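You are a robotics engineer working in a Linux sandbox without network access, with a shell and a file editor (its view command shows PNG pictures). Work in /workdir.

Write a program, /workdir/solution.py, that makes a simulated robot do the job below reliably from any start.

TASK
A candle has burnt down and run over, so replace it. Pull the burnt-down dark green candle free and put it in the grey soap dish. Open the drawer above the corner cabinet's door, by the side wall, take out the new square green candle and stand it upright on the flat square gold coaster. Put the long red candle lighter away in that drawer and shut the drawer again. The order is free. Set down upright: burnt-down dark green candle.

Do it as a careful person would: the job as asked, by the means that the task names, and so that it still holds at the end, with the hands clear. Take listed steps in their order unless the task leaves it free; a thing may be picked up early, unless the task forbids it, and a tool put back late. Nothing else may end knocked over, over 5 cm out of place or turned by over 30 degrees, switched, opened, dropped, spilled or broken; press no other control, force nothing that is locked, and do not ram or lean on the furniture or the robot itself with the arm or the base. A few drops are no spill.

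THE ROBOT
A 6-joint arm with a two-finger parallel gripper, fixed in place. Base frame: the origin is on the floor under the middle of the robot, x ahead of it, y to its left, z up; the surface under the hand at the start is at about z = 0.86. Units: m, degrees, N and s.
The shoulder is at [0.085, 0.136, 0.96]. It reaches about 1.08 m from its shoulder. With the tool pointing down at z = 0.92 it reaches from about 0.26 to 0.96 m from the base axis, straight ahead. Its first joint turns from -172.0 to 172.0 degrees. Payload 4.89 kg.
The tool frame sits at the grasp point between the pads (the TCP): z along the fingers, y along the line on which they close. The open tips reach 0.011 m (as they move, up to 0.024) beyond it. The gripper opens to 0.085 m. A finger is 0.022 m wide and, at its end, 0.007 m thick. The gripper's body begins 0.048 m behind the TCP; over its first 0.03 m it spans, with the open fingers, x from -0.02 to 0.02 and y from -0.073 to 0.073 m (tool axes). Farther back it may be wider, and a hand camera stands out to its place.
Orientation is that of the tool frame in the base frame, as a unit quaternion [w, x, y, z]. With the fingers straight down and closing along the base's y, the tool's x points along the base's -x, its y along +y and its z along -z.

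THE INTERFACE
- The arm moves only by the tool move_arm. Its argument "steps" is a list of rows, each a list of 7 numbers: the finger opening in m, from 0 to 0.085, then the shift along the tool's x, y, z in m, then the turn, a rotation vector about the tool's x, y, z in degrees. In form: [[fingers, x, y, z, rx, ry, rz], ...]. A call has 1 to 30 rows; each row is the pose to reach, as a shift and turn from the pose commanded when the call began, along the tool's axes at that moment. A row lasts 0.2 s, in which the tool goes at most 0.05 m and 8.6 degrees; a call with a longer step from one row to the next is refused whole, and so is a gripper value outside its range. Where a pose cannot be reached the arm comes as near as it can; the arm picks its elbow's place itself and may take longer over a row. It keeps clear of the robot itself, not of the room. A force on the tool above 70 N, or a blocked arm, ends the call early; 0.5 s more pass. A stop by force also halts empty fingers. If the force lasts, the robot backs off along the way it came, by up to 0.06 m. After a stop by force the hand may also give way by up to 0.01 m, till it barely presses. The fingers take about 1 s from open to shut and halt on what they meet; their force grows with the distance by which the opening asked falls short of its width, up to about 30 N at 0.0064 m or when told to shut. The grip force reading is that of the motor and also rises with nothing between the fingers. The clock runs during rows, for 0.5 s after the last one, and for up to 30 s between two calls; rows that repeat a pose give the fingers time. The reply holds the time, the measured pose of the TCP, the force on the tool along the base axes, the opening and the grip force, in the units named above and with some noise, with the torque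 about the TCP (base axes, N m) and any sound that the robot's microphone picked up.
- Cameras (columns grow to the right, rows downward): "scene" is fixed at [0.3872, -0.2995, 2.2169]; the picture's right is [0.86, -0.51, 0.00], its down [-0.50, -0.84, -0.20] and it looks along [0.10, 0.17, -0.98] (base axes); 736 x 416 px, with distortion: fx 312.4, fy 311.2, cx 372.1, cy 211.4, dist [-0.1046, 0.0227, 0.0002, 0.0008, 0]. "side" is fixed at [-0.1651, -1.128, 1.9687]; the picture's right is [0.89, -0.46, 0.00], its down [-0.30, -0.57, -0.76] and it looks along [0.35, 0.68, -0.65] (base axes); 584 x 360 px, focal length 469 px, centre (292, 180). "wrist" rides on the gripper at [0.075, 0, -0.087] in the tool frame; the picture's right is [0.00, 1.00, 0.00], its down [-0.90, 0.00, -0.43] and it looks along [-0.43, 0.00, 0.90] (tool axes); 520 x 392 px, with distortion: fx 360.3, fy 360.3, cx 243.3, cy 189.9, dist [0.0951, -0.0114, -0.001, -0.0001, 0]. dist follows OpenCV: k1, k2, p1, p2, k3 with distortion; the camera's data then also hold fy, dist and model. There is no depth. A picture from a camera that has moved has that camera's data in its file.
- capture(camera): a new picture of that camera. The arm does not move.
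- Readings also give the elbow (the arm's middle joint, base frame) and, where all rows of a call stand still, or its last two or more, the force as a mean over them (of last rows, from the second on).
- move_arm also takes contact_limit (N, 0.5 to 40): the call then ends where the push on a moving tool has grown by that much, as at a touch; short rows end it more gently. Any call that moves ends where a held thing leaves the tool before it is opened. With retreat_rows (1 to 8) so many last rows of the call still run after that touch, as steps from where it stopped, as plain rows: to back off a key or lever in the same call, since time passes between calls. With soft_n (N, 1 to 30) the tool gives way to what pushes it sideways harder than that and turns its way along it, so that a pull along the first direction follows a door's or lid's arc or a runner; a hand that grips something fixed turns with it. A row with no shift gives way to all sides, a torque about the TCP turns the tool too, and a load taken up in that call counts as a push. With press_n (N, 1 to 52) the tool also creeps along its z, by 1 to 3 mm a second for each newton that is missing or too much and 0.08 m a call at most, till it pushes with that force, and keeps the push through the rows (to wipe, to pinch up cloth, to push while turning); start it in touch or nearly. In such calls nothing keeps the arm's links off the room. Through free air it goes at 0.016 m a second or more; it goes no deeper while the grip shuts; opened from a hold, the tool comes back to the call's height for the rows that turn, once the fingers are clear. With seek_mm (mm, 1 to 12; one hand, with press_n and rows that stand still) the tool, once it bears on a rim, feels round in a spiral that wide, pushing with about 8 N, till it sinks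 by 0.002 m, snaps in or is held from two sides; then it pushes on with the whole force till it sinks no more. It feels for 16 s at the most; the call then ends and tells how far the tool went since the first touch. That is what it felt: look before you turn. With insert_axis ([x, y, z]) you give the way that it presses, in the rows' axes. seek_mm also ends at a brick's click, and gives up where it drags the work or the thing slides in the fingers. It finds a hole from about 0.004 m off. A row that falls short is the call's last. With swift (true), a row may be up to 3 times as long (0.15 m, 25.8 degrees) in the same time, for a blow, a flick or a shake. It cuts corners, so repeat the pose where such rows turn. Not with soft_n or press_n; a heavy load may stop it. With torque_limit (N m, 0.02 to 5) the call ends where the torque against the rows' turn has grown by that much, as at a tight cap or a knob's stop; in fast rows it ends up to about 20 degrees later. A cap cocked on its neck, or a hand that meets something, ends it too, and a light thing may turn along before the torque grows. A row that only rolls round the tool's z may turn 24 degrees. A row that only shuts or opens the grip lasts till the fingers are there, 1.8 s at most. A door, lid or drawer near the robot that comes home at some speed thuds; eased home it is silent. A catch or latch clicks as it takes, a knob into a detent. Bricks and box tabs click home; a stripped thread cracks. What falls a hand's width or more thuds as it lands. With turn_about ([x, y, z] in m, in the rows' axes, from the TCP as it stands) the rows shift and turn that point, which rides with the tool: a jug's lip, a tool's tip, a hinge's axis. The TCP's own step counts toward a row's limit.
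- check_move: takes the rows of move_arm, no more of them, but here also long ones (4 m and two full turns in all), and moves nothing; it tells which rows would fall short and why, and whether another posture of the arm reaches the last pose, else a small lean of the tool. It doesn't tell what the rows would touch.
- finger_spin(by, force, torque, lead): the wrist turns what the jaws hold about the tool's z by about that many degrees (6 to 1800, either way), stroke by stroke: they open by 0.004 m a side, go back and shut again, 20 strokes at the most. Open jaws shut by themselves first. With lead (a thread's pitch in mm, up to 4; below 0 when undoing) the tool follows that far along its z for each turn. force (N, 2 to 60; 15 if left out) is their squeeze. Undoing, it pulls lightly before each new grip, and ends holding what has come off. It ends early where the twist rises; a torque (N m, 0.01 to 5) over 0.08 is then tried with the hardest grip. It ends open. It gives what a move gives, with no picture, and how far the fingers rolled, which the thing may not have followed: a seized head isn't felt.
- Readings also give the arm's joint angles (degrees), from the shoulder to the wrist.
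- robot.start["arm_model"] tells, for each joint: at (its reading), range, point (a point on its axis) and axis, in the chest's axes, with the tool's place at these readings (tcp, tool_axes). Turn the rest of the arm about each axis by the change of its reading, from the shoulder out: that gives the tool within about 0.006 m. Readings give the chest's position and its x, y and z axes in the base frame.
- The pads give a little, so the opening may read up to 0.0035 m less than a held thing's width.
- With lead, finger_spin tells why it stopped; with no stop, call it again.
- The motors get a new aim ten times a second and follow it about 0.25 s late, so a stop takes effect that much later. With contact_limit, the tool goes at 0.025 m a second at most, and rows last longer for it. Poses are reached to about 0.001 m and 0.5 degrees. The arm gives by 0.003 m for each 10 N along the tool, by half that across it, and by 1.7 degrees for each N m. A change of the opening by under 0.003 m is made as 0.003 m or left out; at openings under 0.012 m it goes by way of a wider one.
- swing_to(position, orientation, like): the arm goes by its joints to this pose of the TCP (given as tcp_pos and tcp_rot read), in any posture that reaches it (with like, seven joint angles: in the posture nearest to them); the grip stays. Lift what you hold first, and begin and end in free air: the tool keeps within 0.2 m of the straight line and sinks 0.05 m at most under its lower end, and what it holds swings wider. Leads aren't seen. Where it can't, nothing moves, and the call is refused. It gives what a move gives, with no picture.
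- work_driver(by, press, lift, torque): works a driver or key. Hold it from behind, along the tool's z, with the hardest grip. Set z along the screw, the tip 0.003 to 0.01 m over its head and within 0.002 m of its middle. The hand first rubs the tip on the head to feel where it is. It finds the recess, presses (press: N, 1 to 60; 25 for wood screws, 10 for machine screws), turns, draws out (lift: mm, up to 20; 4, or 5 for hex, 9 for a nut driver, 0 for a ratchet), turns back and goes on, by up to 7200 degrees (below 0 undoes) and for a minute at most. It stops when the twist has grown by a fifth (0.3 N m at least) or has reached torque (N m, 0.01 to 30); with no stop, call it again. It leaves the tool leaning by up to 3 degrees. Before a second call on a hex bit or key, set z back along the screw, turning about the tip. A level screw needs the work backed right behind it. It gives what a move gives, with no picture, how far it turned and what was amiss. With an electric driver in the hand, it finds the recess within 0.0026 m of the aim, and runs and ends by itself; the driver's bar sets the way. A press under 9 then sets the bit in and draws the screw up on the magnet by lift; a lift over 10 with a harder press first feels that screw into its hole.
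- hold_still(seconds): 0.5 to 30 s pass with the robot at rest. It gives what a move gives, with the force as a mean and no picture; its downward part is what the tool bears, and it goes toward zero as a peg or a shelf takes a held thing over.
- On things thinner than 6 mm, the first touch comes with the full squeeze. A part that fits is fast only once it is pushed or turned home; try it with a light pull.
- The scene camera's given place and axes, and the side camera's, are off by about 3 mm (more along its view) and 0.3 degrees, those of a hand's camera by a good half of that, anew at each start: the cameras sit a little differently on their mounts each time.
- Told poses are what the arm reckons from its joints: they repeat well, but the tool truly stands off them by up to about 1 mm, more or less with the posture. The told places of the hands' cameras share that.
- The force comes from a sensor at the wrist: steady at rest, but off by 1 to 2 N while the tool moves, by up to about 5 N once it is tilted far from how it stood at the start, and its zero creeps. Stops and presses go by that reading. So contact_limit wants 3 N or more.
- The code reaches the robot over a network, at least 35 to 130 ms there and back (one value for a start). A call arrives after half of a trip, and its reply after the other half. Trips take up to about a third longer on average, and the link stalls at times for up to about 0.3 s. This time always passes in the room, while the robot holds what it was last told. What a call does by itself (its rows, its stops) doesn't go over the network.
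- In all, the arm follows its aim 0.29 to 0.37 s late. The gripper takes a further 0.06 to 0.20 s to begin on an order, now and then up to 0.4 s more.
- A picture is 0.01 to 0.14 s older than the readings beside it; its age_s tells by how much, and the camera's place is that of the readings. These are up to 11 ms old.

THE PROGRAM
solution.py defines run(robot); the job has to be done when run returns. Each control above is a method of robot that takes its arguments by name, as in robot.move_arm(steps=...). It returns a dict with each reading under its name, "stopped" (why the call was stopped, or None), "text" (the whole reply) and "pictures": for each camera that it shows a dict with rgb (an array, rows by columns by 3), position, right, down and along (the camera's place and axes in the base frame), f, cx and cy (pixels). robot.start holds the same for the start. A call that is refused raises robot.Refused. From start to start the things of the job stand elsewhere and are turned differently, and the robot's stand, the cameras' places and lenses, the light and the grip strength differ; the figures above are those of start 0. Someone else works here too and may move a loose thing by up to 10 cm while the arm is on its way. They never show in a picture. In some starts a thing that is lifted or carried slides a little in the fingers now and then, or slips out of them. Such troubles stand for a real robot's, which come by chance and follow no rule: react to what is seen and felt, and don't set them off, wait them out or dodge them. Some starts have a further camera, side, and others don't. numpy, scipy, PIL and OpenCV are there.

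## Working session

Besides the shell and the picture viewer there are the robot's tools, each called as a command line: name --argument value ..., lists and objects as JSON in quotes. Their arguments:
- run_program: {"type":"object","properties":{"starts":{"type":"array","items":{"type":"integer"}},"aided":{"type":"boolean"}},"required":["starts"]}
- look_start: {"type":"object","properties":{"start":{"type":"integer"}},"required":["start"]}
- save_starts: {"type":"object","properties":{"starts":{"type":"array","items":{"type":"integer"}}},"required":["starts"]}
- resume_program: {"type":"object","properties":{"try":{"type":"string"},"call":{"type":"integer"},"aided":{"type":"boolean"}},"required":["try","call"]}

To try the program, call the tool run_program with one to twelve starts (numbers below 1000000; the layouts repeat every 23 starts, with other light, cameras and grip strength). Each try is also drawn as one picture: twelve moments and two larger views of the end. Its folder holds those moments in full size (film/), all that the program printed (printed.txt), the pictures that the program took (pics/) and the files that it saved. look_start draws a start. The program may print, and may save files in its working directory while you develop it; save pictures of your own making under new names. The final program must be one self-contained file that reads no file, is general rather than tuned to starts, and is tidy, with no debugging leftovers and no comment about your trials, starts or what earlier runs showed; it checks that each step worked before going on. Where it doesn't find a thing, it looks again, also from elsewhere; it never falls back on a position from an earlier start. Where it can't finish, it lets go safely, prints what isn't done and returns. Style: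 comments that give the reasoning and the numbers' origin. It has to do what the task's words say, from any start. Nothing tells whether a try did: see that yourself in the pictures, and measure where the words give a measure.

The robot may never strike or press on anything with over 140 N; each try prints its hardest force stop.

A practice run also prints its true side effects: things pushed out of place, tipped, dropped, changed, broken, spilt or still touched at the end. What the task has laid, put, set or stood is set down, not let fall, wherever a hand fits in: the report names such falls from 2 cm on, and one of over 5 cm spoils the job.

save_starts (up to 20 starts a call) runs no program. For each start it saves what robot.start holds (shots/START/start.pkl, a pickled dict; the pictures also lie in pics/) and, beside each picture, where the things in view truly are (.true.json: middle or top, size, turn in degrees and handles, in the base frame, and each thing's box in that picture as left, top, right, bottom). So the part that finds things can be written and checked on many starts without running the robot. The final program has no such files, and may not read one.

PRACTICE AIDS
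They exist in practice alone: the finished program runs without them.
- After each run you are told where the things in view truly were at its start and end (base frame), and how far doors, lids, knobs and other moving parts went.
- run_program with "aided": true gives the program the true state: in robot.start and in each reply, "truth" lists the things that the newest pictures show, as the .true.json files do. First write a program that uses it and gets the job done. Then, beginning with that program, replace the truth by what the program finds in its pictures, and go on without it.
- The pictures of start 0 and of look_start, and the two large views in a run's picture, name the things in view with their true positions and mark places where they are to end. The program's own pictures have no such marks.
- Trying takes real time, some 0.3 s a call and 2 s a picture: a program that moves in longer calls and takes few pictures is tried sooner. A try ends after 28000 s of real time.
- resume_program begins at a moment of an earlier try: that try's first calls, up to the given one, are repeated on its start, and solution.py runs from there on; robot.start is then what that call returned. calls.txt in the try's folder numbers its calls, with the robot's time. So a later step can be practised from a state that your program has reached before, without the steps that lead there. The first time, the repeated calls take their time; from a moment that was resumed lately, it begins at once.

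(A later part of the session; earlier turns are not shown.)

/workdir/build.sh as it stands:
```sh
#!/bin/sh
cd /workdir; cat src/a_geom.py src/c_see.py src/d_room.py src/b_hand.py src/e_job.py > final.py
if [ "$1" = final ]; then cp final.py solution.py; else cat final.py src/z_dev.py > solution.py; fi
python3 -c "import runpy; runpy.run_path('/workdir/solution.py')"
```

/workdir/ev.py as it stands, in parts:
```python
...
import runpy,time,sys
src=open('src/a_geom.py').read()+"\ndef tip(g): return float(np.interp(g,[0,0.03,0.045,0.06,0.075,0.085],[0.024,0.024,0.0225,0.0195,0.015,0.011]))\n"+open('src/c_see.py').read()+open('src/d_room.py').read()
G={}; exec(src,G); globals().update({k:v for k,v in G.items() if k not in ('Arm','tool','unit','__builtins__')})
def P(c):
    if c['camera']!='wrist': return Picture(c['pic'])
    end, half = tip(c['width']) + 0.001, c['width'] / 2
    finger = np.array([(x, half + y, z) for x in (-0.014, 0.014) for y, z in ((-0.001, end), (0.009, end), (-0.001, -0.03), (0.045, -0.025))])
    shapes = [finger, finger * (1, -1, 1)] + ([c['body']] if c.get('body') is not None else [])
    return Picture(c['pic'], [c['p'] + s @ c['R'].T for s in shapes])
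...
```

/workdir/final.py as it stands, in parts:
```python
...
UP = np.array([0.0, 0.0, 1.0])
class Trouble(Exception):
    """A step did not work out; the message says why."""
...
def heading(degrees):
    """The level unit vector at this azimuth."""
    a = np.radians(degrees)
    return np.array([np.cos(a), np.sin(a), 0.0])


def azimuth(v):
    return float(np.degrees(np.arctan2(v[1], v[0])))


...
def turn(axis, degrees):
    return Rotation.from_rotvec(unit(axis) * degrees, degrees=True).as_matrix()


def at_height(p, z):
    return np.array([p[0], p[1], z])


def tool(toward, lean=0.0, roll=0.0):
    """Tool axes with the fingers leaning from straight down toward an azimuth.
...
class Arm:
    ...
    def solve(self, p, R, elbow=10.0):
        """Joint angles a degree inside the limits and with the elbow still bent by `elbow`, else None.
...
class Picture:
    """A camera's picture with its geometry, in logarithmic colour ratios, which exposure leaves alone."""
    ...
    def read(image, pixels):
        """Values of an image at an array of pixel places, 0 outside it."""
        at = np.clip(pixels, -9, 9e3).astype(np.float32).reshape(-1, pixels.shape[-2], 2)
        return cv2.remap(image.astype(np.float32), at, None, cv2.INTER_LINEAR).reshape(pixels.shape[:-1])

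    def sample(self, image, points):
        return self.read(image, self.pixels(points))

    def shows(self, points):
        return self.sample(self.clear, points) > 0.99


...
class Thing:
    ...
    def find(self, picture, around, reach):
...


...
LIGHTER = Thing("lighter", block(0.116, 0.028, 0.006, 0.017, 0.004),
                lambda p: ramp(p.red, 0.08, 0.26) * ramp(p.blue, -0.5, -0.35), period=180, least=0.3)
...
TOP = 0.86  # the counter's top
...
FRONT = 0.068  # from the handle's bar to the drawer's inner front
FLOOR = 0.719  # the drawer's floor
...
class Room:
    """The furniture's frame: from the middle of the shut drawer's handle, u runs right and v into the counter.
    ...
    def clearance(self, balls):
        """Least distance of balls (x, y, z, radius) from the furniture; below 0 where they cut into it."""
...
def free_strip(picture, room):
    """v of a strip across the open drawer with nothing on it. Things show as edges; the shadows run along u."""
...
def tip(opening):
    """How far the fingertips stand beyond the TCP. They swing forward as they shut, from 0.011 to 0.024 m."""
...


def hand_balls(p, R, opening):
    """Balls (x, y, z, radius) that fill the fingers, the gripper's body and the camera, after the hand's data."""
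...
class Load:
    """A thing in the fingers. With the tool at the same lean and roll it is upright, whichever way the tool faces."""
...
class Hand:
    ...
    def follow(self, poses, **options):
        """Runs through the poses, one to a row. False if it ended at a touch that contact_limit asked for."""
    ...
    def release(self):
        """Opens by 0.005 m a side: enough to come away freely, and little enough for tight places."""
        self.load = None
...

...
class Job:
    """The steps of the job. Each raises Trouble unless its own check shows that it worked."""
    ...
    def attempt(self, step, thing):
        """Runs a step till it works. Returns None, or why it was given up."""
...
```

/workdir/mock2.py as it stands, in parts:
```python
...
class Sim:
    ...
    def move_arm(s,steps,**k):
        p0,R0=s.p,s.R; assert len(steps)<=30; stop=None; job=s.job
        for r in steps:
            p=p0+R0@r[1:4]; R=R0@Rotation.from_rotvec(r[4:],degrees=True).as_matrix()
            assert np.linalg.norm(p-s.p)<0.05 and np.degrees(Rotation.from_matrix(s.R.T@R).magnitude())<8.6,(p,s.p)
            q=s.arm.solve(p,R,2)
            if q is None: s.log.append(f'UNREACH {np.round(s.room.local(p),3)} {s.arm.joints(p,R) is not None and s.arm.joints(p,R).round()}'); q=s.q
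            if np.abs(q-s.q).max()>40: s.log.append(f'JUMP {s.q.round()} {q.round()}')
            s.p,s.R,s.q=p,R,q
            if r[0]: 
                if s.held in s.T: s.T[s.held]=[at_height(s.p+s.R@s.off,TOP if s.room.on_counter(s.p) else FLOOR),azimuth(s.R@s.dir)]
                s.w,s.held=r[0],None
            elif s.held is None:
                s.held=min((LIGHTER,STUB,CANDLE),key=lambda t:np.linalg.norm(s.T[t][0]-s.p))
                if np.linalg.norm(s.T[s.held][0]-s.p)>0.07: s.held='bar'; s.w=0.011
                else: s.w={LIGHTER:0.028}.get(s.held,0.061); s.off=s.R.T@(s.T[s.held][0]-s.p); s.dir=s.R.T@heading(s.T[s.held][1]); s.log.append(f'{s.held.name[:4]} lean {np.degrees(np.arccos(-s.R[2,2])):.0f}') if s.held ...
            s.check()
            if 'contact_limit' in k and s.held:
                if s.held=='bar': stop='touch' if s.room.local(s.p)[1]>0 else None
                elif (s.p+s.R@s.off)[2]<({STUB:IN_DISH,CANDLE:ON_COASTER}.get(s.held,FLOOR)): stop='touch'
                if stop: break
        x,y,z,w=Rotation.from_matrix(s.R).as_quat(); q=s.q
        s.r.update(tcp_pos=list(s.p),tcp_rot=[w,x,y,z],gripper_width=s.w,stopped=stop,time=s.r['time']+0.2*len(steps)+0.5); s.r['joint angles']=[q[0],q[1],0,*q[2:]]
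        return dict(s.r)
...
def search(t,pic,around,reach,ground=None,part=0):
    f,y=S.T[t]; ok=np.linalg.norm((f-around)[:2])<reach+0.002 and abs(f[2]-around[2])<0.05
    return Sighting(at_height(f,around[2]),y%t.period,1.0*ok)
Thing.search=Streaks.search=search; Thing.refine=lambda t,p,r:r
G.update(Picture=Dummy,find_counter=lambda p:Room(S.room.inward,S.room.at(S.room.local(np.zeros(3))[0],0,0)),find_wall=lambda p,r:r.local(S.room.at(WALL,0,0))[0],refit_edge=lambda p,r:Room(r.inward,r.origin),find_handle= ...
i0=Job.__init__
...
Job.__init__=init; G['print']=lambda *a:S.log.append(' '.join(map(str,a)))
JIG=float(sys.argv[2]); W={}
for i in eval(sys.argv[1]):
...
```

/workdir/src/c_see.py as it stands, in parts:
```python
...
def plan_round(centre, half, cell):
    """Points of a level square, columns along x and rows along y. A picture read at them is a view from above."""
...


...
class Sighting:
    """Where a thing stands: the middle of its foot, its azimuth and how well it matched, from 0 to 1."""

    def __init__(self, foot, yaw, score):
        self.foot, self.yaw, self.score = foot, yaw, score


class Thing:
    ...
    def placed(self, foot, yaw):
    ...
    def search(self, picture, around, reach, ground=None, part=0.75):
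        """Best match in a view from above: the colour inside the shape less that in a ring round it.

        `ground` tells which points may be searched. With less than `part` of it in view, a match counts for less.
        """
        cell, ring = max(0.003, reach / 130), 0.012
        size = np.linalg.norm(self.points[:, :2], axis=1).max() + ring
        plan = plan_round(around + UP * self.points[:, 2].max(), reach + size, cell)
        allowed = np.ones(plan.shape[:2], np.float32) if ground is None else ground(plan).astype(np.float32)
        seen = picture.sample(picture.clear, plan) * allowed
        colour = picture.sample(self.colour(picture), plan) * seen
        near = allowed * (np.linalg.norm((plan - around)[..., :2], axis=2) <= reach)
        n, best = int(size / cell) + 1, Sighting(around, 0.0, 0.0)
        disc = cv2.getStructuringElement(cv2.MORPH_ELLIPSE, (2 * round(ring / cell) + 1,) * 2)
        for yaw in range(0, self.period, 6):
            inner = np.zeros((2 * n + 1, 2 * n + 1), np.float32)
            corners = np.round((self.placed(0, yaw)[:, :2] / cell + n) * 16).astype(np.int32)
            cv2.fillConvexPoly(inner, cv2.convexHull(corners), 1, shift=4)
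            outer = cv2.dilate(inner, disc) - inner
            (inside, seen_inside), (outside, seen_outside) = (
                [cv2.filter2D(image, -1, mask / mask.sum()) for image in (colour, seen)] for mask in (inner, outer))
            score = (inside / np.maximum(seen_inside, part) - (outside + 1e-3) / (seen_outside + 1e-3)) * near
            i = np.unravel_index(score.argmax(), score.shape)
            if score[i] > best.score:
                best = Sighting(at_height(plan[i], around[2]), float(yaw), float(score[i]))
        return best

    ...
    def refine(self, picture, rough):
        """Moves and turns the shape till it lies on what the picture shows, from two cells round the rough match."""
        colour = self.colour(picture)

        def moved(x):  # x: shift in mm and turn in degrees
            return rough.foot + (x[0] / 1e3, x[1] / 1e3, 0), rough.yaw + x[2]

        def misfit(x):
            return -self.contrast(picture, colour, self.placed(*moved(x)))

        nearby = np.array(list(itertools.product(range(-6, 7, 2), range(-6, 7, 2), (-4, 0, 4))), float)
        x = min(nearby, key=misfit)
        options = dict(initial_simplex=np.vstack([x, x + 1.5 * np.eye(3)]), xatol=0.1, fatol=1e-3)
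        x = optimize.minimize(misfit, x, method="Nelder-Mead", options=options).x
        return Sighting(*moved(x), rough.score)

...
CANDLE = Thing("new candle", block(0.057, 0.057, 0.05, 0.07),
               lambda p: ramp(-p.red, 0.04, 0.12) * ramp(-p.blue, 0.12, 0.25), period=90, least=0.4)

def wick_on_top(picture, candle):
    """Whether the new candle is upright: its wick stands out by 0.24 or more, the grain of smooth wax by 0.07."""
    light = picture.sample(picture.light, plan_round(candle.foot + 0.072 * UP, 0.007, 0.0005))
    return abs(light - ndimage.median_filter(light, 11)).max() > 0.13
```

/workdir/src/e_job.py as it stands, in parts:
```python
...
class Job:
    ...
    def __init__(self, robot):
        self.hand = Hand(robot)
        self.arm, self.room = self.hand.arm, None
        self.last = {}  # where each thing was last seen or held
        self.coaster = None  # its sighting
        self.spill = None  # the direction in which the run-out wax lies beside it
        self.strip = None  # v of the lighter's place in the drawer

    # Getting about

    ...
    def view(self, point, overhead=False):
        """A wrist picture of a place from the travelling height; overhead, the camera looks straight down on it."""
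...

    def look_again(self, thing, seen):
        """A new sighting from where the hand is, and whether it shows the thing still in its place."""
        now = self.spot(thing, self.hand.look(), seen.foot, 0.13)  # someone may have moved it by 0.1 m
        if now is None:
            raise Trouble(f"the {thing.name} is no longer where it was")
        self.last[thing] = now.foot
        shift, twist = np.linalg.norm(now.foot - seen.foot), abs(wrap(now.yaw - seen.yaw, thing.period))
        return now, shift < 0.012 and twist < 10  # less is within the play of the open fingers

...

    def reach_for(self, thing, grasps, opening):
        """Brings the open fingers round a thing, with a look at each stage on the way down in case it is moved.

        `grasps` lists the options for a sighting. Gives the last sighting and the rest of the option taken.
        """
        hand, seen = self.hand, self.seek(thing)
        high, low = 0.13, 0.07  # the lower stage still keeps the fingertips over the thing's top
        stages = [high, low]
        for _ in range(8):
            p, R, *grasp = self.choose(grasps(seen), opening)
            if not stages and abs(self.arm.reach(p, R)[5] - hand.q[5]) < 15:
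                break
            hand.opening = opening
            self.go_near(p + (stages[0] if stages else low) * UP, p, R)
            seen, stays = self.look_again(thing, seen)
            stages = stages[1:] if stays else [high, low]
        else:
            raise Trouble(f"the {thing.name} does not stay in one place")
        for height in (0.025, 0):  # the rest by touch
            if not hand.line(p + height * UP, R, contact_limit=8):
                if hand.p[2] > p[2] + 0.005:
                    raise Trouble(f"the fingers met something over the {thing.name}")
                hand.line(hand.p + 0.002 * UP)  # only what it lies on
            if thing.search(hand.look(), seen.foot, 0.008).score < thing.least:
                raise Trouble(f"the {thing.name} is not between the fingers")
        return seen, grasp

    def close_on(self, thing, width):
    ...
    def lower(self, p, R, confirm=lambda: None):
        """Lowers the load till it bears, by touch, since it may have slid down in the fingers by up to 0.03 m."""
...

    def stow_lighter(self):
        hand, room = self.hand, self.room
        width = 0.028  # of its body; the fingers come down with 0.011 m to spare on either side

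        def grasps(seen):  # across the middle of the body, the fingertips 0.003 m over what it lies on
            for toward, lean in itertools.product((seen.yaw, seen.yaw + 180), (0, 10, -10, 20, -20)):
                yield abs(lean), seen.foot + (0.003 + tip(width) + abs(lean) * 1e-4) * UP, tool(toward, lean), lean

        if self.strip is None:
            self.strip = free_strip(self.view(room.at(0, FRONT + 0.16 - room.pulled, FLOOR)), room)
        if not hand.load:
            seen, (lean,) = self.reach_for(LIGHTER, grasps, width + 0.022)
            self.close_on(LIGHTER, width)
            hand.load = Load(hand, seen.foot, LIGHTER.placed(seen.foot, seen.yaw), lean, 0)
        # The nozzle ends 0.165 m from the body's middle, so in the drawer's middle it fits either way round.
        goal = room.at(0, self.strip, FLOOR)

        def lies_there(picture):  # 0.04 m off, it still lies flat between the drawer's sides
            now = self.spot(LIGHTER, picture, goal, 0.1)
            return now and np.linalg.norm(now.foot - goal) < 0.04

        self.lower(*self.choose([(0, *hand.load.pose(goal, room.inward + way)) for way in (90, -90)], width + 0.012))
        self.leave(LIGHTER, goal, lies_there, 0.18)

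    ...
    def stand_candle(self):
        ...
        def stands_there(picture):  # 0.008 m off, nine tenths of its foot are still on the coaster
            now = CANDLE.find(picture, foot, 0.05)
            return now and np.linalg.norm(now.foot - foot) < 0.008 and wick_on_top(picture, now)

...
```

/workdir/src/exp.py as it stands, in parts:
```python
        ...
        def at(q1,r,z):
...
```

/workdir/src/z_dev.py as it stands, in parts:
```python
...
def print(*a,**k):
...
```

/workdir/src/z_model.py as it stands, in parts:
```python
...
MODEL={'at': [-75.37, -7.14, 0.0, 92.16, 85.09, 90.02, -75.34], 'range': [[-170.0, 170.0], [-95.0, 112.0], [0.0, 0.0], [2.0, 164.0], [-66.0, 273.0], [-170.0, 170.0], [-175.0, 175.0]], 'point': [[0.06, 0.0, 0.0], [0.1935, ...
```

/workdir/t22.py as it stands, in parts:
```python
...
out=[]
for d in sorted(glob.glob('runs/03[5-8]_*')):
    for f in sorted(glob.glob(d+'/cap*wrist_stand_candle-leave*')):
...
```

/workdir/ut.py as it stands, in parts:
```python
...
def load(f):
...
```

```bash
cd /workdir && cat > t24.py <<'EOF'
exec(open('ev.py').read())
import glob,json
from PIL import Image
def scores(picture, lighter):
    along, across = heading(lighter.yaw), heading(lighter.yaw + 90)
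    grey = 2 * picture.blue - 2 * abs(picture.red) - picture.light
    out=[]
    for side, height in ((0, 0.027), (1, 0.02), (-1, 0.02)):
        v=[]
        for end in (1,-1):
            line=lighter.foot + side * 0.014 * across + height * UP + np.outer(end*np.linspace(0.029,0.039,6), along)
            v.append(picture.sample(grey, line).mean() if picture.shows(line).all() else -9)
        out.append(max(v))
    return np.array(out)
for k in ['027','029','032','041','043','046','048','057','059','062','064','073']:
    b=f'runs/039_start1011/pics/{k}_wrist'; j=json.load(open(b+'.json')); j['rgb']=np.array(Image.open(b+'.png').convert('RGB'))
    if k=='027': print([a for a in j])
    pic=Picture(j); z=FLOOR if k=='073' else TOP; ray=pic.axes[2]; mid=pic.eye+ray*(z-pic.eye[2])/ray[2]
    s=LIGHTER.find(pic,mid,0.13); print(k,s.foot.round(3),round(s.yaw),round(s.score,2),scores(pic,s).round(2))
M={}
for d in sorted(glob.glob('runs/03[5-8]_*')):
    fs=sorted(glob.glob(d+'/cap*wrist_stow_lighter-*'))
    la=[f for f in fs if 'look_again' in f][-1:]; rf=[f for f in fs if 'reach_for' in f][-2:]; lv=[f for f in fs if 'leave' in f][-1:]
    s=None
    for n,f in zip(('low','25','0','leave'),la+rf+lv):
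        c=pickle.load(open(f,'rb')); pic=P(c)
        if n in('low','leave'): s=LIGHTER.find(pic,at_height(c['p'],FLOOR if n=='leave' else TOP),0.08)
        x=scores(pic,s); M.setdefault(n,[]).append((round(x[0]-x[1:].max(),2),d[-8:]))
for n,v in M.items(): print(n,len(v),sorted(v)[:6])
EOF
python3 t24.py
```

```text
['position', 'right', 'down', 'along', 'f', 'cx', 'cy', 'fy', 'dist', 'model', 'age_s', 'rgb']
027 [0.397 0.214 0.86 ] 42 0.78 [-4.66 -5.66 -5.6 ]
029 [0.399 0.216 0.86 ] 42 0.75 [-4.41 -5.47 -5.48]
032 [0.398 0.215 0.86 ] 42 0.7 [-4.21 -5.35 -5.17]
041 [0.38  0.201 0.86 ] 50 0.7 [-6.21 -5.67 -4.88]
043 [0.384 0.196 0.86 ] 50 0.7 [-6.51 -5.77 -4.83]
046 [0.384 0.197 0.86 ] 50 0.67 [-6.35 -5.46 -4.57]
048 [0.384 0.198 0.86 ] 49 0.66 [-6.44 -5.33 -4.59]
057 [0.381 0.198 0.86 ] 50 0.7 [-6.19 -5.63 -4.88]
059 [0.381 0.199 0.86 ] 50 0.7 [-6.14 -5.56 -4.66]
062 [0.39  0.199 0.86 ] 50 0.68 [-6.34 -5.55 -4.88]
064 [0.39  0.198 0.86 ] 50 0.68 [-6.37 -5.3  -4.78]
073 [ 0.525 -0.255  0.719] 136 0.68 [-6.4  -4.75 -5.45]
low 46 [(np.float32(0.09), '_start11'), (np.float32(0.12), '5_start5'), (np.float32(0.13), '5_start0'), (np.float32(0.24), 'start237'), (np.float32(0.26), '_start40'), (np.float32(0.26), '_start59')]
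25 46 [(np.float32(-1.05), 'start251'), (np.float32(-0.88), '5_start8'), (np.int64(0), '5_start5'), (np.int64(0), 'start460'), (np.float32(0.04), '5_start0'), (np.float32(0.06), '_start13')]
0 46 [(np.float32(-0.02), '_start59'), (np.int64(0), '5_start0'), (np.int64(0), '5_start1'), (np.int64(0), '5_start4'), (np.int64(0), '5_start6'), (np.int64(0), '_start10')]
leave 15 [(np.float32(0.65), '_start39'), (np.float32(0.66), '_start42'), (np.float32(0.74), '_start38'), (np.float32(0.75), '_start40'), (np.float32(0.78), '_start33'), (np.float32(0.79), '5_start8')]
```

```bash
cd /workdir && cp -r src old/src_039 && python3 - <<'EOF'
p='src/c_see.py'; s=open(p).read()
s=s.replace('''    """Where a thing stands: the middle of its foot, its azimuth and how well it matched, from 0 to 1."""

    def __init__(self, foot, yaw, score):
        self.foot, self.yaw, self.score = foot, yaw, score
''','''    """Where a thing stands in a picture: the middle of its foot, its azimuth and how well it matched, from 0 to 1."""

    def __init__(self, picture, foot, yaw, score):
        self.picture, self.foot, self.yaw, self.score = picture, foot, yaw, score
''')
s=s.replace("Sighting(around, 0.0, 0.0)","Sighting(picture, around, 0.0, 0.0)").replace("best = Sighting(at_height","best = Sighting(picture, at_height").replace("Sighting(*moved(x), rough.score)","Sighting(picture, *moved(x), rough.score)")
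s=s.replace('''def wick_on_top(picture, candle):
    """Whether the new candle is upright: its wick stands out by 0.24 or more, the grain of smooth wax by 0.07."""
    light = picture.sample(picture.light, plan_round(candle.foot + 0.072 * UP, 0.007, 0.0005))
    return abs(light - ndimage.median_filter(light, 11)).max() > 0.13
''','''def wick_on_top(candle):
    """Whether the new candle is upright: its wick stands out by 0.24 or more, the grain of smooth wax by 0.07."""
    light = candle.picture.sample(candle.picture.light, plan_round(candle.foot + 0.072 * UP, 0.007, 0.0005))
    return abs(light - ndimage.median_filter(light, 11)).max() > 0.13


def sideways_button(lighter):
    """The level direction in which the lighter's button faces if it lies on its narrow side, else None."""
    picture, along, across = lighter.picture, heading(lighter.yaw), heading(lighter.yaw + 90)
    dark_grey = 2 * picture.blue - 2 * abs(picture.red) - picture.light

    def button_at(offset):  # it sits 0.034 m from the red body's middle, which does not tell toward which end
        lines = lighter.foot + offset + np.multiply.outer(np.outer((1, -1), np.linspace(0.029, 0.039, 6)), along)
        return np.where(picture.shows(lines), picture.sample(dark_grey, lines), -9).mean(1).max()

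    score, side = max((button_at(side * 0.014 * across + 0.02 * UP), side) for side in (1, -1))
    # Rolled over, the side beats the top by 1.3 or more; lying flat, it never does.
    return side * across if score > button_at(0.027 * UP) + 0.6 else None
''')
open(p,'w').write(s)
p='src/e_job.py'; s=open(p).read()
s=s.replace("wick_on_top(picture, now)","wick_on_top(now)")
old=s[s.index("    def stow_lighter(self):"):s.index("        # The nozzle ends 0.165 m")]
new='''    def take_lighter(self):
        hand = self.hand
        width, opening = 0.028, 0.05  # its body, and 0.011 m to spare on either side

        def grasps(seen):  # across the middle of the body, the fingertips 0.003 m over what it lies on
            for toward, lean in itertools.product((seen.yaw, seen.yaw + 180), (0, 10, -10, 20, -20)):
                yield abs(lean), seen.foot + (0.003 + tip(width) + abs(lean) * 1e-4) * UP, tool(toward, lean), lean

        seen, (lean,) = self.reach_for(LIGHTER, grasps, opening)
        if (button := sideways_button(seen)) is not None:
            # A fall has rolled it onto its narrow side, 0.028 m high and 0.02 m wide. A fingertip at 0.021 m
            # crosses the gap of 0.015 m and pushes on by as much, which tips it onto its back.
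            hand.line(hand.p + 0.016 * UP)
            hand.line(hand.p - 0.03 * button, step=0.003, contact_limit=4)
            raise Trouble("the lighter lay on its narrow side")
        self.close_on(LIGHTER, width)
        hand.load = Load(hand, seen.foot, LIGHTER.placed(seen.foot, seen.yaw), lean, 0)

    def stow_lighter(self):
        hand, room = self.hand, self.room
        if self.strip is None:
            self.strip = free_strip(self.view(room.at(0, FRONT + 0.16 - room.pulled, FLOOR)), room)
        if not hand.load:
            self.take_lighter()
'''
s=s.replace(old,new).replace("for way in (90, -90)], width + 0.012))","for way in (90, -90)], 0.04))")
open(p,'w').write(s)
s=open('mock2.py').read().replace("Sighting(at_height(f,around[2])","Sighting(pic,at_height(f,around[2])").replace("wick_on_top=lambda p,c:True","wick_on_top=lambda c:True,sideways_button=lambda c:None"); open('mock2.py','w').write(s)
EOF
cat mkexp.sh src/exp.py src/x3.py; cat > t25.py <<'EOF'
exec(open('ev.py').read())
import glob
bad=0;n=0;W=[]
for d in sorted(glob.glob('runs/03[5-8]_*')):
    for f in sorted(glob.glob(d+'/cap*wrist_stow_lighter-look_again*')):
        c=pickle.load(open(f,'rb')); pic=P(c); s=LIGHTER.find(pic,at_height(c['p'],TOP),0.13)
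        if s: n+=1; b=sideways_button(s); bad+=b is not None; b is None or print(f,c['p'][2],np.linalg.norm((s.foot-c['p'])[:2]))
    f=sorted(glob.glob(d+'/cap*wrist_stand_candle-look_again*'))[-1]; c=pickle.load(open(f,'rb')); pic=P(c)
    s=CANDLE.find(pic,at_height(c['p'],FLOOR),0.08)
    if s:
        light=pic.sample(pic.light,plan_round(s.foot+0.072*UP,0.007,0.0005)); W.append(round(float(abs(light-ndimage.median_filter(light,11)).max()),2))
print(n,bad,sorted(W))
EOF
python3 t25.py
```

```text
#!/bin/sh
cd /workdir; ./build.sh final; cat final.py src/z_model.py $1 > solution.py; python3 -c "import runpy; runpy.run_path('/workdir/solution.py')"
def run(robot):
    import re
    h=Hand(robot); arm=h.arm; print(h.q)
    for q1 in range(-110,111,20):
      for z in (1.08,0.9):
        q0=h.q.copy(); P=[]
        def at(q1,r,z):
            p=at_height(arm.foot+r*heading(q1)+arm.offset*heading(q1+90),z); return p,tool(q1)
        for a in np.linspace(q0[0],q1,6): P.append(at(a,0.6,1.1))
        rs=np.arange(0.56,0.15,-0.02)
        for r in rs: P.append(at(q1,r,z))
        rows=[[0.085,*map(float,h.R.T@(p-h.p)),*map(float,Rotation.from_matrix(h.R.T@R).as_rotvec(degrees=True))] for p,R in P]
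        try: t=robot.check_move(steps=rows)
        except Exception as e: print(q1,e); continue
        m=re.search(r'row (\d+): ([^;]*)',t['text'])
        if m:
            k=int(m[1])-1; print(q1,z,'row',k,'r',rs[k-6] if k>=6 else None,arm.joints(*P[k]).round(0),m[2])
        else: print(q1,z,t['text'][:150])
    print({k:v for k,v in t.items() if k!='pictures'})

def run(robot):
    robot.start.setdefault('arm_model',MODEL)
    h=Hand(robot); room=Room(45.0,np.array([0.5959724499400669, -0.11797296116184913, 0.0]))
    for lean in (45,55,65):
      for tn in (20,10,0,-10):
        R=tool(room.inward,lean,90)@turn((0,1,0),-tn); out=[]
        for du in (0,-0.02,-0.04,-0.06,-0.08):
            P=[room.at(du,-x,BAR) for x in np.arange(0.42,-0.001,-0.03)]
            rv=Rotation.from_matrix(h.R.T@R).as_rotvec(degrees=True)
            r=robot.check_move(steps=[[0.011,*map(float,h.R.T@(p-h.p)),*map(float,rv)] for p in P])
            bad='body' in r['text'] or 'short' in r['text']
            out.append('X' if bad else '.')
            if bad: last=r['text']; break
        print(lean,tn,''.join(out),h.arm.joints(room.at(0,-0.1,BAR),R).round(),h.arm.joints(room.at(0,-0.4,BAR),R).round())
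    print(r['text'][:300])
113 0 [0.21, 0.23, 0.23, 0.33, 0.34, 0.34, 0.36, 0.37, 0.37, 0.37, 0.38, 0.38, 0.39, 0.39, 0.39, 0.4, 0.4, 0.4, 0.41, 0.41, 0.42, 0.43, 0.43, 0.44, 0.45, 0.45, 0.45, 0.46, 0.46, 0.46, 0.47, 0.47, 0.48, 0.48, 0.48, 0.5, 0.51, 0.51, 0.52, 0.52, 0.54, 0.55, 0.59, 0.61, 0.62, 0.66]
```

```bash
cd /workdir && ./build.sh && cat src/z_model.py | cut -c1-200; cat src/x2.py
```

```text
import numpy
from numpy import array
MODEL={'at': [-75.37, -7.14, 0.0, 92.16, 85.09, 90.02, -75.34], 'range': [[-170.0, 170.0], [-95.0, 112.0], [0.0, 0.0], [2.0, 164.0], [-66.0, 273.0], [-170.0, 170.0], [-175.0, 175.0]], 'point': [[0.06,
def run(robot):
    robot.start.setdefault('arm_model',MODEL); np.set_printoptions(precision=2,suppress=True)
    h=Hand(robot); h.opening=0.08; M=[0]; n0=h.note
    def note(r): n0(r); M[0]=np.array(r['moment'])
    h.note=note
    s=STUB.find(h.look(),at_height(h.p,TOP),0.03); f=heading(s.yaw+90)
    foot=s.foot.copy(); side=heading(s.yaw); B=np.array([side,f,UP]); p0,R0=h.p.copy(),h.R.copy()
    print('grasp',B@(p0-foot)*1e3, azimuth(R0[:,1])-s.yaw)
    def st(): return f'{(B@(h.p-p1)*1e3).round(1)} F{(B@h.force).round()} M{B@(M[0]+np.cross(h.p-foot,h.force))} w{h.width*1e3:.1f}'
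    h.line(p0+0.03*UP-0.015*f); h.grip(0); p1=h.p.copy(); print(st()); h.look()
    peak=0
    for k in range(20):
        h.line(h.p-0.0012*side); print('  ',st()); F=np.linalg.norm(h.force)
        if F<peak/2 and peak>8: print('free'); break
        peak=max(peak,F)
    h.look(); h.line(p1); h.grip(0.08); h.line(h.p+0.05*UP); h.look()
```

run_program --starts '[1011]'

```text
start 1011: the program ran to its end; ended at 225 s after 102 calls; force stops 0; side effects: none; picture: runs/040_start1011/film.png
truly, at the start (base frame, m): burnt-down candle middle [0.938, 0.271, 0.894], turned -81.0 degrees; soap dish middle [0.312, 0.311, 0.872], turned 112.0 degrees; corner cabinet drawer middle [0.817, 0.032, 0.737], slid to 0.0 (shut 0.0, open 0.615); candle coaster middle [0.938, 0.273, 0.861], turned -81.0 degrees; candle lighter middle [0.357, 0.179, 0.87], turned -138.0 degrees; small dish middle [0.707, 0.149, 0.875], turned -45.0 degrees; hair dryer middle [0.923, 0.019, 0.883], turned -45.0 degrees; vanity light switch middle [0.661, -0.519, 1.175], turned to 25.0 degrees (shut -25.0, open 25.0)
truly, at the end (base frame, m): burnt-down candle middle [0.307, 0.309, 0.901], turned 112.0 degrees; soap dish middle [0.312, 0.311, 0.872], turned 112.0 degrees; corner cabinet drawer middle [0.817, 0.032, 0.737], slid to 0.0 (shut 0.0, open 0.615); new square candle middle [0.939, 0.275, 0.897], turned -87.0 degrees; candle coaster middle [0.938, 0.273, 0.861], turned -81.0 degrees; candle lighter middle [0.771, 0.066, 0.729], turned 135.0 degrees; vanity light switch middle [0.661, -0.519, 1.175], turned to 25.0 degrees (shut -25.0, open 25.0)
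truly, parts that move: corner cabinet drawer slides from 0 (shut) to 615 (open) mm: 0 at the start, 0 to 397.6 on the way, 0 at the end; vanity light switch turns from -25 (shut) to 25 (open) degrees: 25 at the start, 25 to 25 on the way, 25 at the end; corner cabinet door turns from 0 (shut) to 108 (open) degrees: 0 at the start, 0 to 0 on the way, 0 at the end; top vanity drawer slides from 0 (shut) to 615 (open) mm: 0 at the start, 0 to 0 on the way, 0 at the end; lighter button slides from 0 (shut) to 5 (open) mm: -0 at the start, -0 to -0 on the way, -0 at the end; lighter safety slide slides from 0 (shut) to 10 (open) mm: 0 at the start, 0 to 0 on the way, 0 at the end; second vanity drawer slides from 0 (shut) to 615 (open) mm: 0 at the start, 0 to 0 on the way, 0 at the end; floss lid turns from 0 (shut) to 120 (open) degrees: -0 at the start, -0 to -0 on the way, -0 at the end
```

```bash
cd /workdir && head -3 runs/040_start1011/log.txt | cut -c1-200; python3 - <<'EOF'
import pickle,glob
c=pickle.load(open(sorted(glob.glob('/workdir/runs/040_start1011/cap*'))[4],'rb')); print(c['room'])
open('/workdir/src/x4.py','w').write(f'''
def run(robot):
    robot.start.setdefault('arm_model',MODEL)
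    job=Job(robot); job.room=Room({c['room'][0]},np.array({c['room'][1].tolist()})); job.room.pulled=0.398
    job.last[LIGHTER]=at_height(job.hand.p,TOP)
    print(job.attempt(job.stow_lighter,LIGHTER))
''')
EOF
cat > mkexp.sh <<'EOF'
#!/bin/sh
cd /workdir; ./build.sh final; cat final.py src/z_dev.py src/z_model.py $1 > solution.py; python3 -c "import runpy; runpy.run_path('/workdir/solution.py')"
EOF
./mkexp.sh src/x4.py
```

```text
  __init__ t 0.0 p [ 0.5837 -0.0831  1.1794] q [-24.   3.  82.  85.  90. -24.] F [0.0, 0.0, 0.0] w 0.0853 g 0.1
look 1 scene survey-survey
  survey t 2.7 uvz [ 0.0001 -0.1505  0.9997] q [-49.   6. 105. 111.  90. -95.] F [0.0, 0.2, 0.2] w 0.0853 g 0.1
(np.float64(45.14507585197223), array([ 0.59397212, -0.18808801,  0.        ]), np.float64(0.39774503608177386))
```

resume_program --try "039_start1011" --call 28

```text
start 1011: the program ran to its end; ended at 164 s after 80 calls; force stops 0; side effects: lighter tipped; picture: runs/041_start1011/film.png
truly, at the start (base frame, m): burnt-down candle middle [0.938, 0.271, 0.894], turned -81.0 degrees; soap dish middle [0.312, 0.311, 0.872], turned 112.0 degrees; corner cabinet drawer middle [0.817, 0.032, 0.737], slid to 0.0 (shut 0.0, open 0.615); candle coaster middle [0.938, 0.273, 0.861], turned -81.0 degrees; candle lighter middle [0.357, 0.179, 0.87], turned -138.0 degrees; small dish middle [0.707, 0.149, 0.875], turned -45.0 degrees; hair dryer middle [0.923, 0.019, 0.883], turned -45.0 degrees; vanity light switch middle [0.661, -0.519, 1.175], turned to 25.0 degrees (shut -25.0, open 25.0)
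truly, at the end (base frame, m): burnt-down candle middle [0.938, 0.271, 0.894], turned -81.0 degrees; soap dish middle [0.302, 0.326, 0.872], turned 109.0 degrees; corner cabinet drawer middle [0.535, -0.25, 0.737], slid to 0.3982 (shut 0.0, open 0.615); new square candle middle [0.529, -0.474, 0.754], turned 174.0 degrees; candle lighter middle [0.309, 0.184, 0.874], turned -120.0 degrees; corner cabinet drawer inside top [0.585, -0.199, 0.72], turned -45.0 degrees; lighter safety slide middle [0.355, 0.238, 0.874], slid to 0.0 (shut 0.0, open 0.01); lighter button middle [0.331, 0.194, 0.874], slid to -0.0 (shut 0.0, open 0.005); plastic scraper middle [0.586, 0.254, 0.867], turned -41.0 degrees; candle snuffer middle [0.405, 0.533, 0.877], turned 133.0 degrees; top vanity drawer middle [0.439, 0.411, 0.742], slid to 0.0 (shut 0.0, open 0.615); candle lid middle [0.58, 0.474, 0.923], turned -45.0 degrees; jar candle middle [0.58, 0.474, 0.893], turned -45.0 degrees; tealight holder middle [0.505, 0.555, 0.873], turned -45.0 degrees; small dish middle [0.707, 0.149, 0.875], turned -45.0 degrees; mouthwash cap middle [0.732, 0.35, 0.97], turned -85.0 degrees
truly, parts that move: corner cabinet drawer slides from 0 (shut) to 615 (open) mm: 0 at the start, 0 to 398.2 on the way, 398.2 at the end; vanity light switch turns from -25 (shut) to 25 (open) degrees: 25 at the start, 25 to 25 on the way, 25 at the end; corner cabinet door turns from 0 (shut) to 108 (open) degrees: 0 at the start, 0 to 0 on the way, 0 at the end; cool shot button slides from 0 (shut) to 4 (open) mm: -0 at the start, -0 to -0 on the way, -0 at the end; hair dryer switch slides from 0 (shut) to 28 (open) mm: 0 at the start, 0 to 0 on the way, 0 at the end; top vanity drawer slides from 0 (shut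) to 615 (open) mm: 0 at the start, 0 to 0 on the way, 0 at the end; second vanity drawer slides from 0 (shut) to 615 (open) mm: 0 at the start, 0 to 0 on the way, 0 at the end; lighter button slides from 0 (shut) to 5 (open) mm: -0 at the start, -0 to -0 on the way, -0 at the end
73.9 Setback: the lighter lay on its narrow side.
91.8 Setback: the lighter lay on its narrow side.
108.9 Setback: the lighter lay on its narrow side.
127.2 Setback: the lighter lay on its narrow side.
145.2 Setback: the lighter lay on its narrow side.
162.5 Setback: the lighter lay on its narrow side.
164.0 the lighter lay on its narrow side
```

```bash
cd /workdir && python3 - <<'EOF'
p='src/e_job.py'; s=open(p).read()
s=s.replace('''            hand.line(hand.p + 0.016 * UP)
            hand.line(hand.p - 0.03 * button, step=0.003, contact_limit=4)
''','''            hand.line(hand.p + 0.007 * UP)
            hand.line(hand.p - 0.036 * button + 0.02 * UP, step=0.003, contact_limit=4)
''')
open(p,'w').write(s)
EOF
sed -i 's/^    job=Job(robot);/    global TRIES; TRIES=2\n    job=Job(robot);/' src/x4.py; ./mkexp.sh src/x4.py; grep -A3 "take_lighter t" runs/041_start1011/log.txt | head -8 | cut -c1-200
```

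```text
  take_lighter t 71.2 uvz [-0.4265  0.1238  0.9024] q [ 11.  -8. 135. 127.  90. -39.] F [-0.6, 0.2, -0.2] w 0.05 g 0.1
  take_lighter t 73.9 uvz [-0.4564  0.1219  0.9026] q [ 15. -10. 136. 127.  90. -35.] F [0.5, -0.8, 0.5] w 0.0504 g 0.5
PRINT Setback: the lighter lay on its narrow side.
  back_off t 75.3 uvz [-0.4565  0.1217  1.0002] q [ 15. -18. 126. 108.  90. -35.] F [-0.3, 0.0, -0.4] w 0.0504 g 0.0
  view t 77.4 uvz [-0.4348  0.091   1.0698] q [  9. -24. 119.  95.  90. -23.] F [0.2, 0.5, 0.1] w 0.0853 g 0.0
--
  take_lighter t 89.4 uvz [-0.4449  0.1216  0.9028] q [ 14.  -9. 136. 127.  90. -37.] F [0.7, 0.3, -0.5] w 0.0504 g 0.1
  take_lighter t 91.8 uvz [-0.4631  0.1196  0.9043] q [ 16. -10. 136. 126.  90. -35.] F [0.4, -0.4, 2.8] w 0.0504 g 0.3 stopped in row 9: the force on the tool changed by as much as was asked; the com
```

resume_program --try "039_start1011" --call 28

```text
start 1011: the program ran to its end; ended at 93 s after 28 calls; force stops 0; side effects: lighter tipped; lighter was dropped, not set down; candle lighter was let fall 9 cm into its place; picture: runs/042_start1011/film.png
truly, at the start (base frame, m): burnt-down candle middle [0.938, 0.271, 0.894], turned -81.0 degrees; soap dish middle [0.312, 0.311, 0.872], turned 112.0 degrees; corner cabinet drawer middle [0.817, 0.032, 0.737], slid to 0.0 (shut 0.0, open 0.615); candle coaster middle [0.938, 0.273, 0.861], turned -81.0 degrees; candle lighter middle [0.357, 0.179, 0.87], turned -138.0 degrees; small dish middle [0.707, 0.149, 0.875], turned -45.0 degrees; hair dryer middle [0.923, 0.019, 0.883], turned -45.0 degrees; vanity light switch middle [0.661, -0.519, 1.175], turned to 25.0 degrees (shut -25.0, open 25.0)
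truly, at the end (base frame, m): burnt-down candle middle [0.938, 0.271, 0.894], turned -81.0 degrees; soap dish middle [0.312, 0.311, 0.872], turned 112.0 degrees; corner cabinet drawer middle [0.535, -0.25, 0.737], slid to 0.3982 (shut 0.0, open 0.615); new square candle middle [0.529, -0.474, 0.754], turned 174.0 degrees; candle lighter middle [0.334, 0.166, 0.874], turned -124.0 degrees; corner cabinet drawer inside top [0.585, -0.199, 0.72], turned -45.0 degrees; lighter safety slide middle [0.382, 0.217, 0.874], slid to 0.0 (shut 0.0, open 0.01); lighter button middle [0.356, 0.175, 0.874], slid to -0.0 (shut 0.0, open 0.005); plastic scraper middle [0.586, 0.254, 0.867], turned -41.0 degrees; top vanity drawer middle [0.439, 0.411, 0.742], slid to 0.0 (shut 0.0, open 0.615); candle snuffer middle [0.405, 0.533, 0.877], turned 133.0 degrees; candle lid middle [0.58, 0.474, 0.923], turned -45.0 degrees; jar candle middle [0.58, 0.474, 0.893], turned -45.0 degrees; tealight holder middle [0.505, 0.555, 0.873], turned -45.0 degrees; small dish middle [0.707, 0.149, 0.875], turned -45.0 degrees; mouthwash cap middle [0.732, 0.35, 0.97], turned -85.0 degrees
truly, parts that move: corner cabinet drawer slides from 0 (shut) to 615 (open) mm: 0 at the start, 0 to 398.2 on the way, 398.2 at the end; vanity light switch turns from -25 (shut) to 25 (open) degrees: 25 at the start, 25 to 25 on the way, 25 at the end; lighter button slides from 0 (shut) to 5 (open) mm: -0 at the start, -0 to -0 on the way, -0 at the end; lighter safety slide slides from 0 (shut) to 10 (open) mm: 0 at the start, 0 to 0 on the way, 0 at the end; top vanity drawer slides from 0 (shut) to 615 (open) mm: 0 at the start, 0 to 0 on the way, 0 at the end; second vanity drawer slides from 0 (shut) to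 615 (open) mm: 0 at the start, 0 to 0 on the way, 0 at the end
73.0 Setback: the lighter lay on its narrow side.
91.4 Setback: the lighter lay on its narrow side.
92.9 the lighter lay on its narrow side
```

```bash
cd /workdir && python3 - <<'EOF'
p='src/e_job.py'; s=open(p).read()
old=s[s.index("        if (button := sideways_button(seen))"):s.index("    def stow_lighter(self):")]
new='''        button = sideways_button(seen)
        if button is not None and self.lay_flat(seen, button):
            raise Trouble("the lighter lay on its narrow side")
        self.close_on(LIGHTER, width if button is None else 0.02)
        hand.load = Load(hand, seen.foot, LIGHTER.placed(seen.foot, seen.yaw), lean, 0)

    def lay_flat(self, seen, button):
        """Rolls a fallen lighter from its narrow side onto its back. False if the hand has no room for that.

        It stands 0.028 m high and 0.02 m wide, so it tips over at 36 degrees. Held by its top 0.011 m and rolled
        by 48, the lower fingertip stays just off the ground.
        """
        hand = self.hand
        p, edge = hand.p + 0.012 * UP, seen.foot - 0.01 * button
        rolls = [turn(np.cross(button, UP), degrees) for degrees in range(6, 49, 6)]
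        arc = [(edge + roll @ (p - edge) + 0.002 * UP, roll @ hand.R) for roll in rolls]
        if any(self.arm.solve(*pose) is None or self.room.clearance(hand_balls(*pose, 0.03)) < 0 for pose in arc):
            return False
        hand.line(p)
        self.close_on(LIGHTER, 0.02)
        hand.follow(arc)
        hand.release()
        hand.line(hand.p - 0.03 * hand.R[:, 2])
        return True

'''
s=s.replace(old,new); open(p,'w').write(s)
EOF
./mkexp.sh src/x4.py
```

```text
(no output)
```

resume_program --try "039_start1011" --call 28

```text
start 1011: the program ran to its end; ended at 103 s after 34 calls; force stops 0; side effects: lighter tipped; picture: runs/043_start1011/film.png
truly, at the start (base frame, m): burnt-down candle middle [0.938, 0.271, 0.894], turned -81.0 degrees; soap dish middle [0.312, 0.311, 0.872], turned 112.0 degrees; corner cabinet drawer middle [0.817, 0.032, 0.737], slid to 0.0 (shut 0.0, open 0.615); candle coaster middle [0.938, 0.273, 0.861], turned -81.0 degrees; candle lighter middle [0.357, 0.179, 0.87], turned -138.0 degrees; small dish middle [0.707, 0.149, 0.875], turned -45.0 degrees; hair dryer middle [0.923, 0.019, 0.883], turned -45.0 degrees; vanity light switch middle [0.661, -0.519, 1.175], turned to 25.0 degrees (shut -25.0, open 25.0)
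truly, at the end (base frame, m): burnt-down candle middle [0.938, 0.271, 0.894], turned -81.0 degrees; soap dish middle [0.305, 0.318, 0.872], turned 110.0 degrees; corner cabinet drawer middle [0.535, -0.25, 0.737], slid to 0.3982 (shut 0.0, open 0.615); new square candle middle [0.529, -0.474, 0.754], turned 174.0 degrees; candle lighter middle [0.345, 0.164, 0.874], turned -127.0 degrees; corner cabinet drawer inside top [0.585, -0.199, 0.72], turned -45.0 degrees; lighter button middle [0.368, 0.171, 0.874], slid to -0.0 (shut 0.0, open 0.005); plastic scraper middle [0.586, 0.254, 0.867], turned -41.0 degrees; candle snuffer middle [0.405, 0.533, 0.877], turned 133.0 degrees; top vanity drawer middle [0.439, 0.411, 0.742], slid to 0.0 (shut 0.0, open 0.615); candle lid middle [0.58, 0.474, 0.923], turned -45.0 degrees; jar candle middle [0.58, 0.474, 0.893], turned -45.0 degrees; tealight holder middle [0.505, 0.555, 0.873], turned -45.0 degrees; small dish middle [0.707, 0.149, 0.875], turned -45.0 degrees; mouthwash cap middle [0.732, 0.35, 0.97], turned -85.0 degrees; mouthwash bottle middle [0.732, 0.35, 0.918], turned -85.0 degrees
truly, parts that move: corner cabinet drawer slides from 0 (shut) to 615 (open) mm: 0 at the start, 0 to 398.2 on the way, 398.2 at the end; vanity light switch turns from -25 (shut) to 25 (open) degrees: 25 at the start, 25 to 25 on the way, 25 at the end; lighter button slides from 0 (shut) to 5 (open) mm: -0 at the start, -0 to -0 on the way, -0 at the end; lighter safety slide slides from 0 (shut) to 10 (open) mm: 0 at the start, 0 to 0.4 on the way, 0 at the end; top vanity drawer slides from 0 (shut) to 615 (open) mm: 0 at the start, 0 to 0 on the way, 0 at the end; second vanity drawer slides from 0 (shut) to 615 (open) mm: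 0 at the start, 0 to 0 on the way, 0 at the end
78.5 Setback: the lighter lay on its narrow side.
101.5 Setback: the lighter lay on its narrow side.
103.0 the lighter lay on its narrow side
```

```bash
cd /workdir && grep -E "lay_flat|close_on" runs/043_start1011/log.txt | cut -c1-230; ls runs/043_start1011/film; python3 - <<'EOF'
import pickle,glob,numpy as np
from PIL import Image
fs=sorted(glob.glob('/workdir/runs/043_start1011/cap*wrist*')); print([f[-32:] for f in fs])
ims=[pickle.load(open(f,'rb'))['pic']['rgb'] for f in fs]
ims=[np.array(Image.fromarray(ims[k]).resize((390,294))) for k in (3,5,7,8)]
Image.fromarray(np.hstack(ims)).save('/workdir/v/m.png')
EOF
```

```text
  lay_flat t 71.3 uvz [-0.4264  0.1231  0.8984] q [ 11.  -8. 136. 128.  90. -38.] F [-0.4, -0.3, -0.2] w 0.05 g 0.1
  close_on t 73.2 uvz [-0.4263  0.1231  0.8984] q [ 11.  -8. 136. 128.  90. -38.] F [-0.4, 0.1, -0.1] w 0.02 g 27.9
  lay_flat t 75.5 uvz [-0.4584  0.1219  0.8983] q [ 44.   6. 143. 156. 138.  -9.] F [1.7, 0.1, 3.8] w 0.02 g 28.0
  lay_flat t 77.4 uvz [-0.4576  0.1224  0.9012] q [ 44.   5. 143. 155. 137.  -9.] F [3.7, -1.9, 8.0] w 0.0284 g 0.1
  lay_flat t 78.5 uvz [-0.4806  0.1198  0.9158] q [ 48.   2. 140. 145. 138.  -3.] F [0.8, 0.0, -0.5] w 0.03 g 0.1
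  lay_flat t 94.7 uvz [-0.4276  0.1299  0.8987] q [ 12.  -7. 135. 128.  90. -39.] F [0.0, 0.1, -0.3] w 0.05 g 0.1
  close_on t 96.4 uvz [-0.4276  0.1299  0.8988] q [ 12.  -7. 135. 128.  90. -39.] F [-0.4, 0.1, -0.3] w 0.0239 g 27.9
  lay_flat t 98.7 uvz [-0.4594  0.1272  0.8993] q [ 44.   6. 143. 157. 137. -11.] F [0.7, -3.9, 11.0] w 0.0239 g 28.5
  lay_flat t 100.6 uvz [-0.4591  0.1277  0.902 ] q [ 44.   5. 142. 157. 137. -11.] F [4.0, -2.4, 8.3] w 0.0323 g 0.0
  lay_flat t 101.5 uvz [-0.4814  0.1243  0.9152] q [ 48.   3. 141. 148. 138.  -5.] F [0.4, 0.5, -0.1] w 0.034 g 0.0
00_50s.png
01_58s.png
02_65s.png
03_65s.png
04_70s.png
05_75s.png
06_83s.png
07_88s.png
08_93s.png
09_93s.png
10_99s.png
11_103s.png
['p001_wrist_stow_lighter-view.pkl', 'p002_wrist_stow_lighter-view.pkl', 'rist_stow_lighter-look_again.pkl', 'rist_stow_lighter-look_again.pkl', 'wrist_stow_lighter-reach_for.pkl', 'wrist_stow_lighter-reach_for.pkl', 'p007_wrist_stow_lighter-view.pkl', 'rist_stow_lighter-look_again.pkl', 'rist_stow_lighter-look_again.pkl', 'wrist_stow_lighter-reach_for.pkl', 'wrist_stow_lighter-reach_for.pkl']
```

View /workdir/v/m.png

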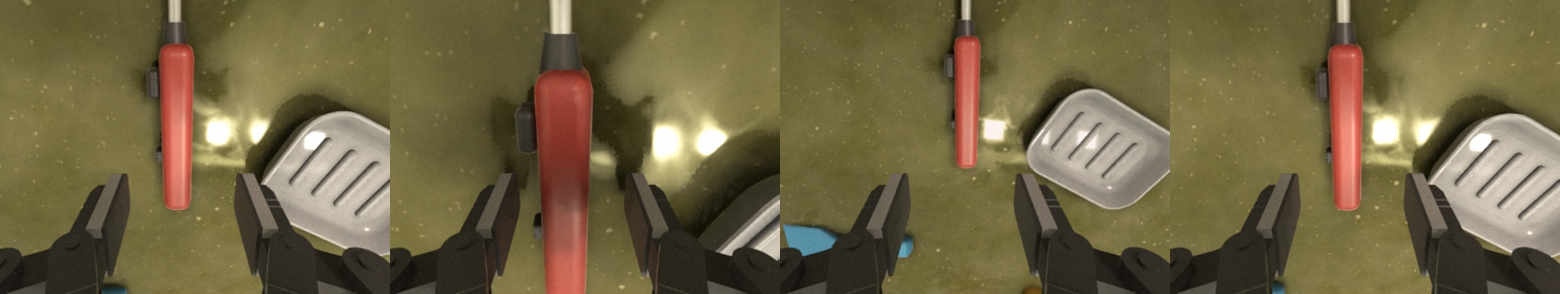

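```bash
cd /workdir && python3 - <<'EOF'
p='src/e_job.py'; s=open(p).read()
old=s[s.index("    def take_lighter(self):"):s.index("    def stow_lighter(self):")]
new='''    def take_lighter(self):
        hand = self.hand

        def grasps(seen):
            # Across the middle of the body, the fingertips 0.003 m over what it lies on. On its narrow side, by its
            # top third and with the button along the tool's y, which is how `lay_flat` needs it.
            button = sideways_button(seen)
            if button is None:
                ways, gap = [(0, seen.yaw), (0, seen.yaw + 180)], 0.003
            else:
                ways, gap = [(abs(skew), azimuth(button) - 90 + skew) for skew in (0, 7, -7)], 0.017
            for (cost, toward), lean in itertools.product(ways, (0, 10, -10, 20, -20)):
                p = seen.foot + (gap + tip(0.028) + abs(lean) * 1e-4) * UP
                yield cost + abs(lean), p, tool(toward, lean), lean, button is None

        seen, (lean, flat) = self.reach_for(LIGHTER, grasps, 0.05)
        self.close_on(LIGHTER, 0.028 if flat else 0.02)  # its width or its thickness
        hand.load = Load(hand, seen.foot, LIGHTER.placed(seen.foot, seen.yaw), lean, 0)
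        if not flat and self.rolls < 2:  # after that, on its side in the drawer is better than left out
            self.lay_flat()
            raise Trouble("the lighter lay on its narrow side")

    def lay_flat(self):
        """Rolls a fallen lighter onto its back, near the counter's corner, where the hand can lean out over the edge.

        Standing 0.028 m high and 0.02 m wide, it tips over at 36 degrees. At 55 its low edge still touches down
        before the lower fingertip does, with the middle of its narrow side 0.006 m up.
        """
        hand, room = self.hand, self.room
        self.rolls += 1
        place, R = room.at(0.07, 0.08, TOP), turn(room.u, 55) @ tool(room.inward - 90, hand.load.lean)
        self.lower(place + 0.006 * UP - R @ hand.load.offset, R)
        hand.release()
        self.last[LIGHTER] = place
        hand.line(hand.p - 0.03 * R[:, 2])

'''
s=s.replace(old,new)
s=s.replace("        self.strip = None  # v of the lighter's place in the drawer\n","        self.strip = None  # v of the lighter's place in the drawer\n        self.rolls = 0  # how often the lighter has been rolled onto its back\n")
open(p,'w').write(s)
EOF
./mkexp.sh src/x4.py; sed -i 's/sideways_button=lambda c:None/sideways_button=lambda c:heading(S.T[LIGHTER][1]+SIDE) if SIDE and not S.job.rolls else None/; s/^JIG=float(sys.argv\[2\]); W={}/JIG=float(sys.argv[2]); W={}; SIDE=int(sys.argv[3]) if len(sys.argv)>3 else 0/' mock2.py; sed -i "s/s.w={LIGHTER:0.028}/s.w={LIGHTER:0.024}/" mock2.py
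```

```text
(no output)
```

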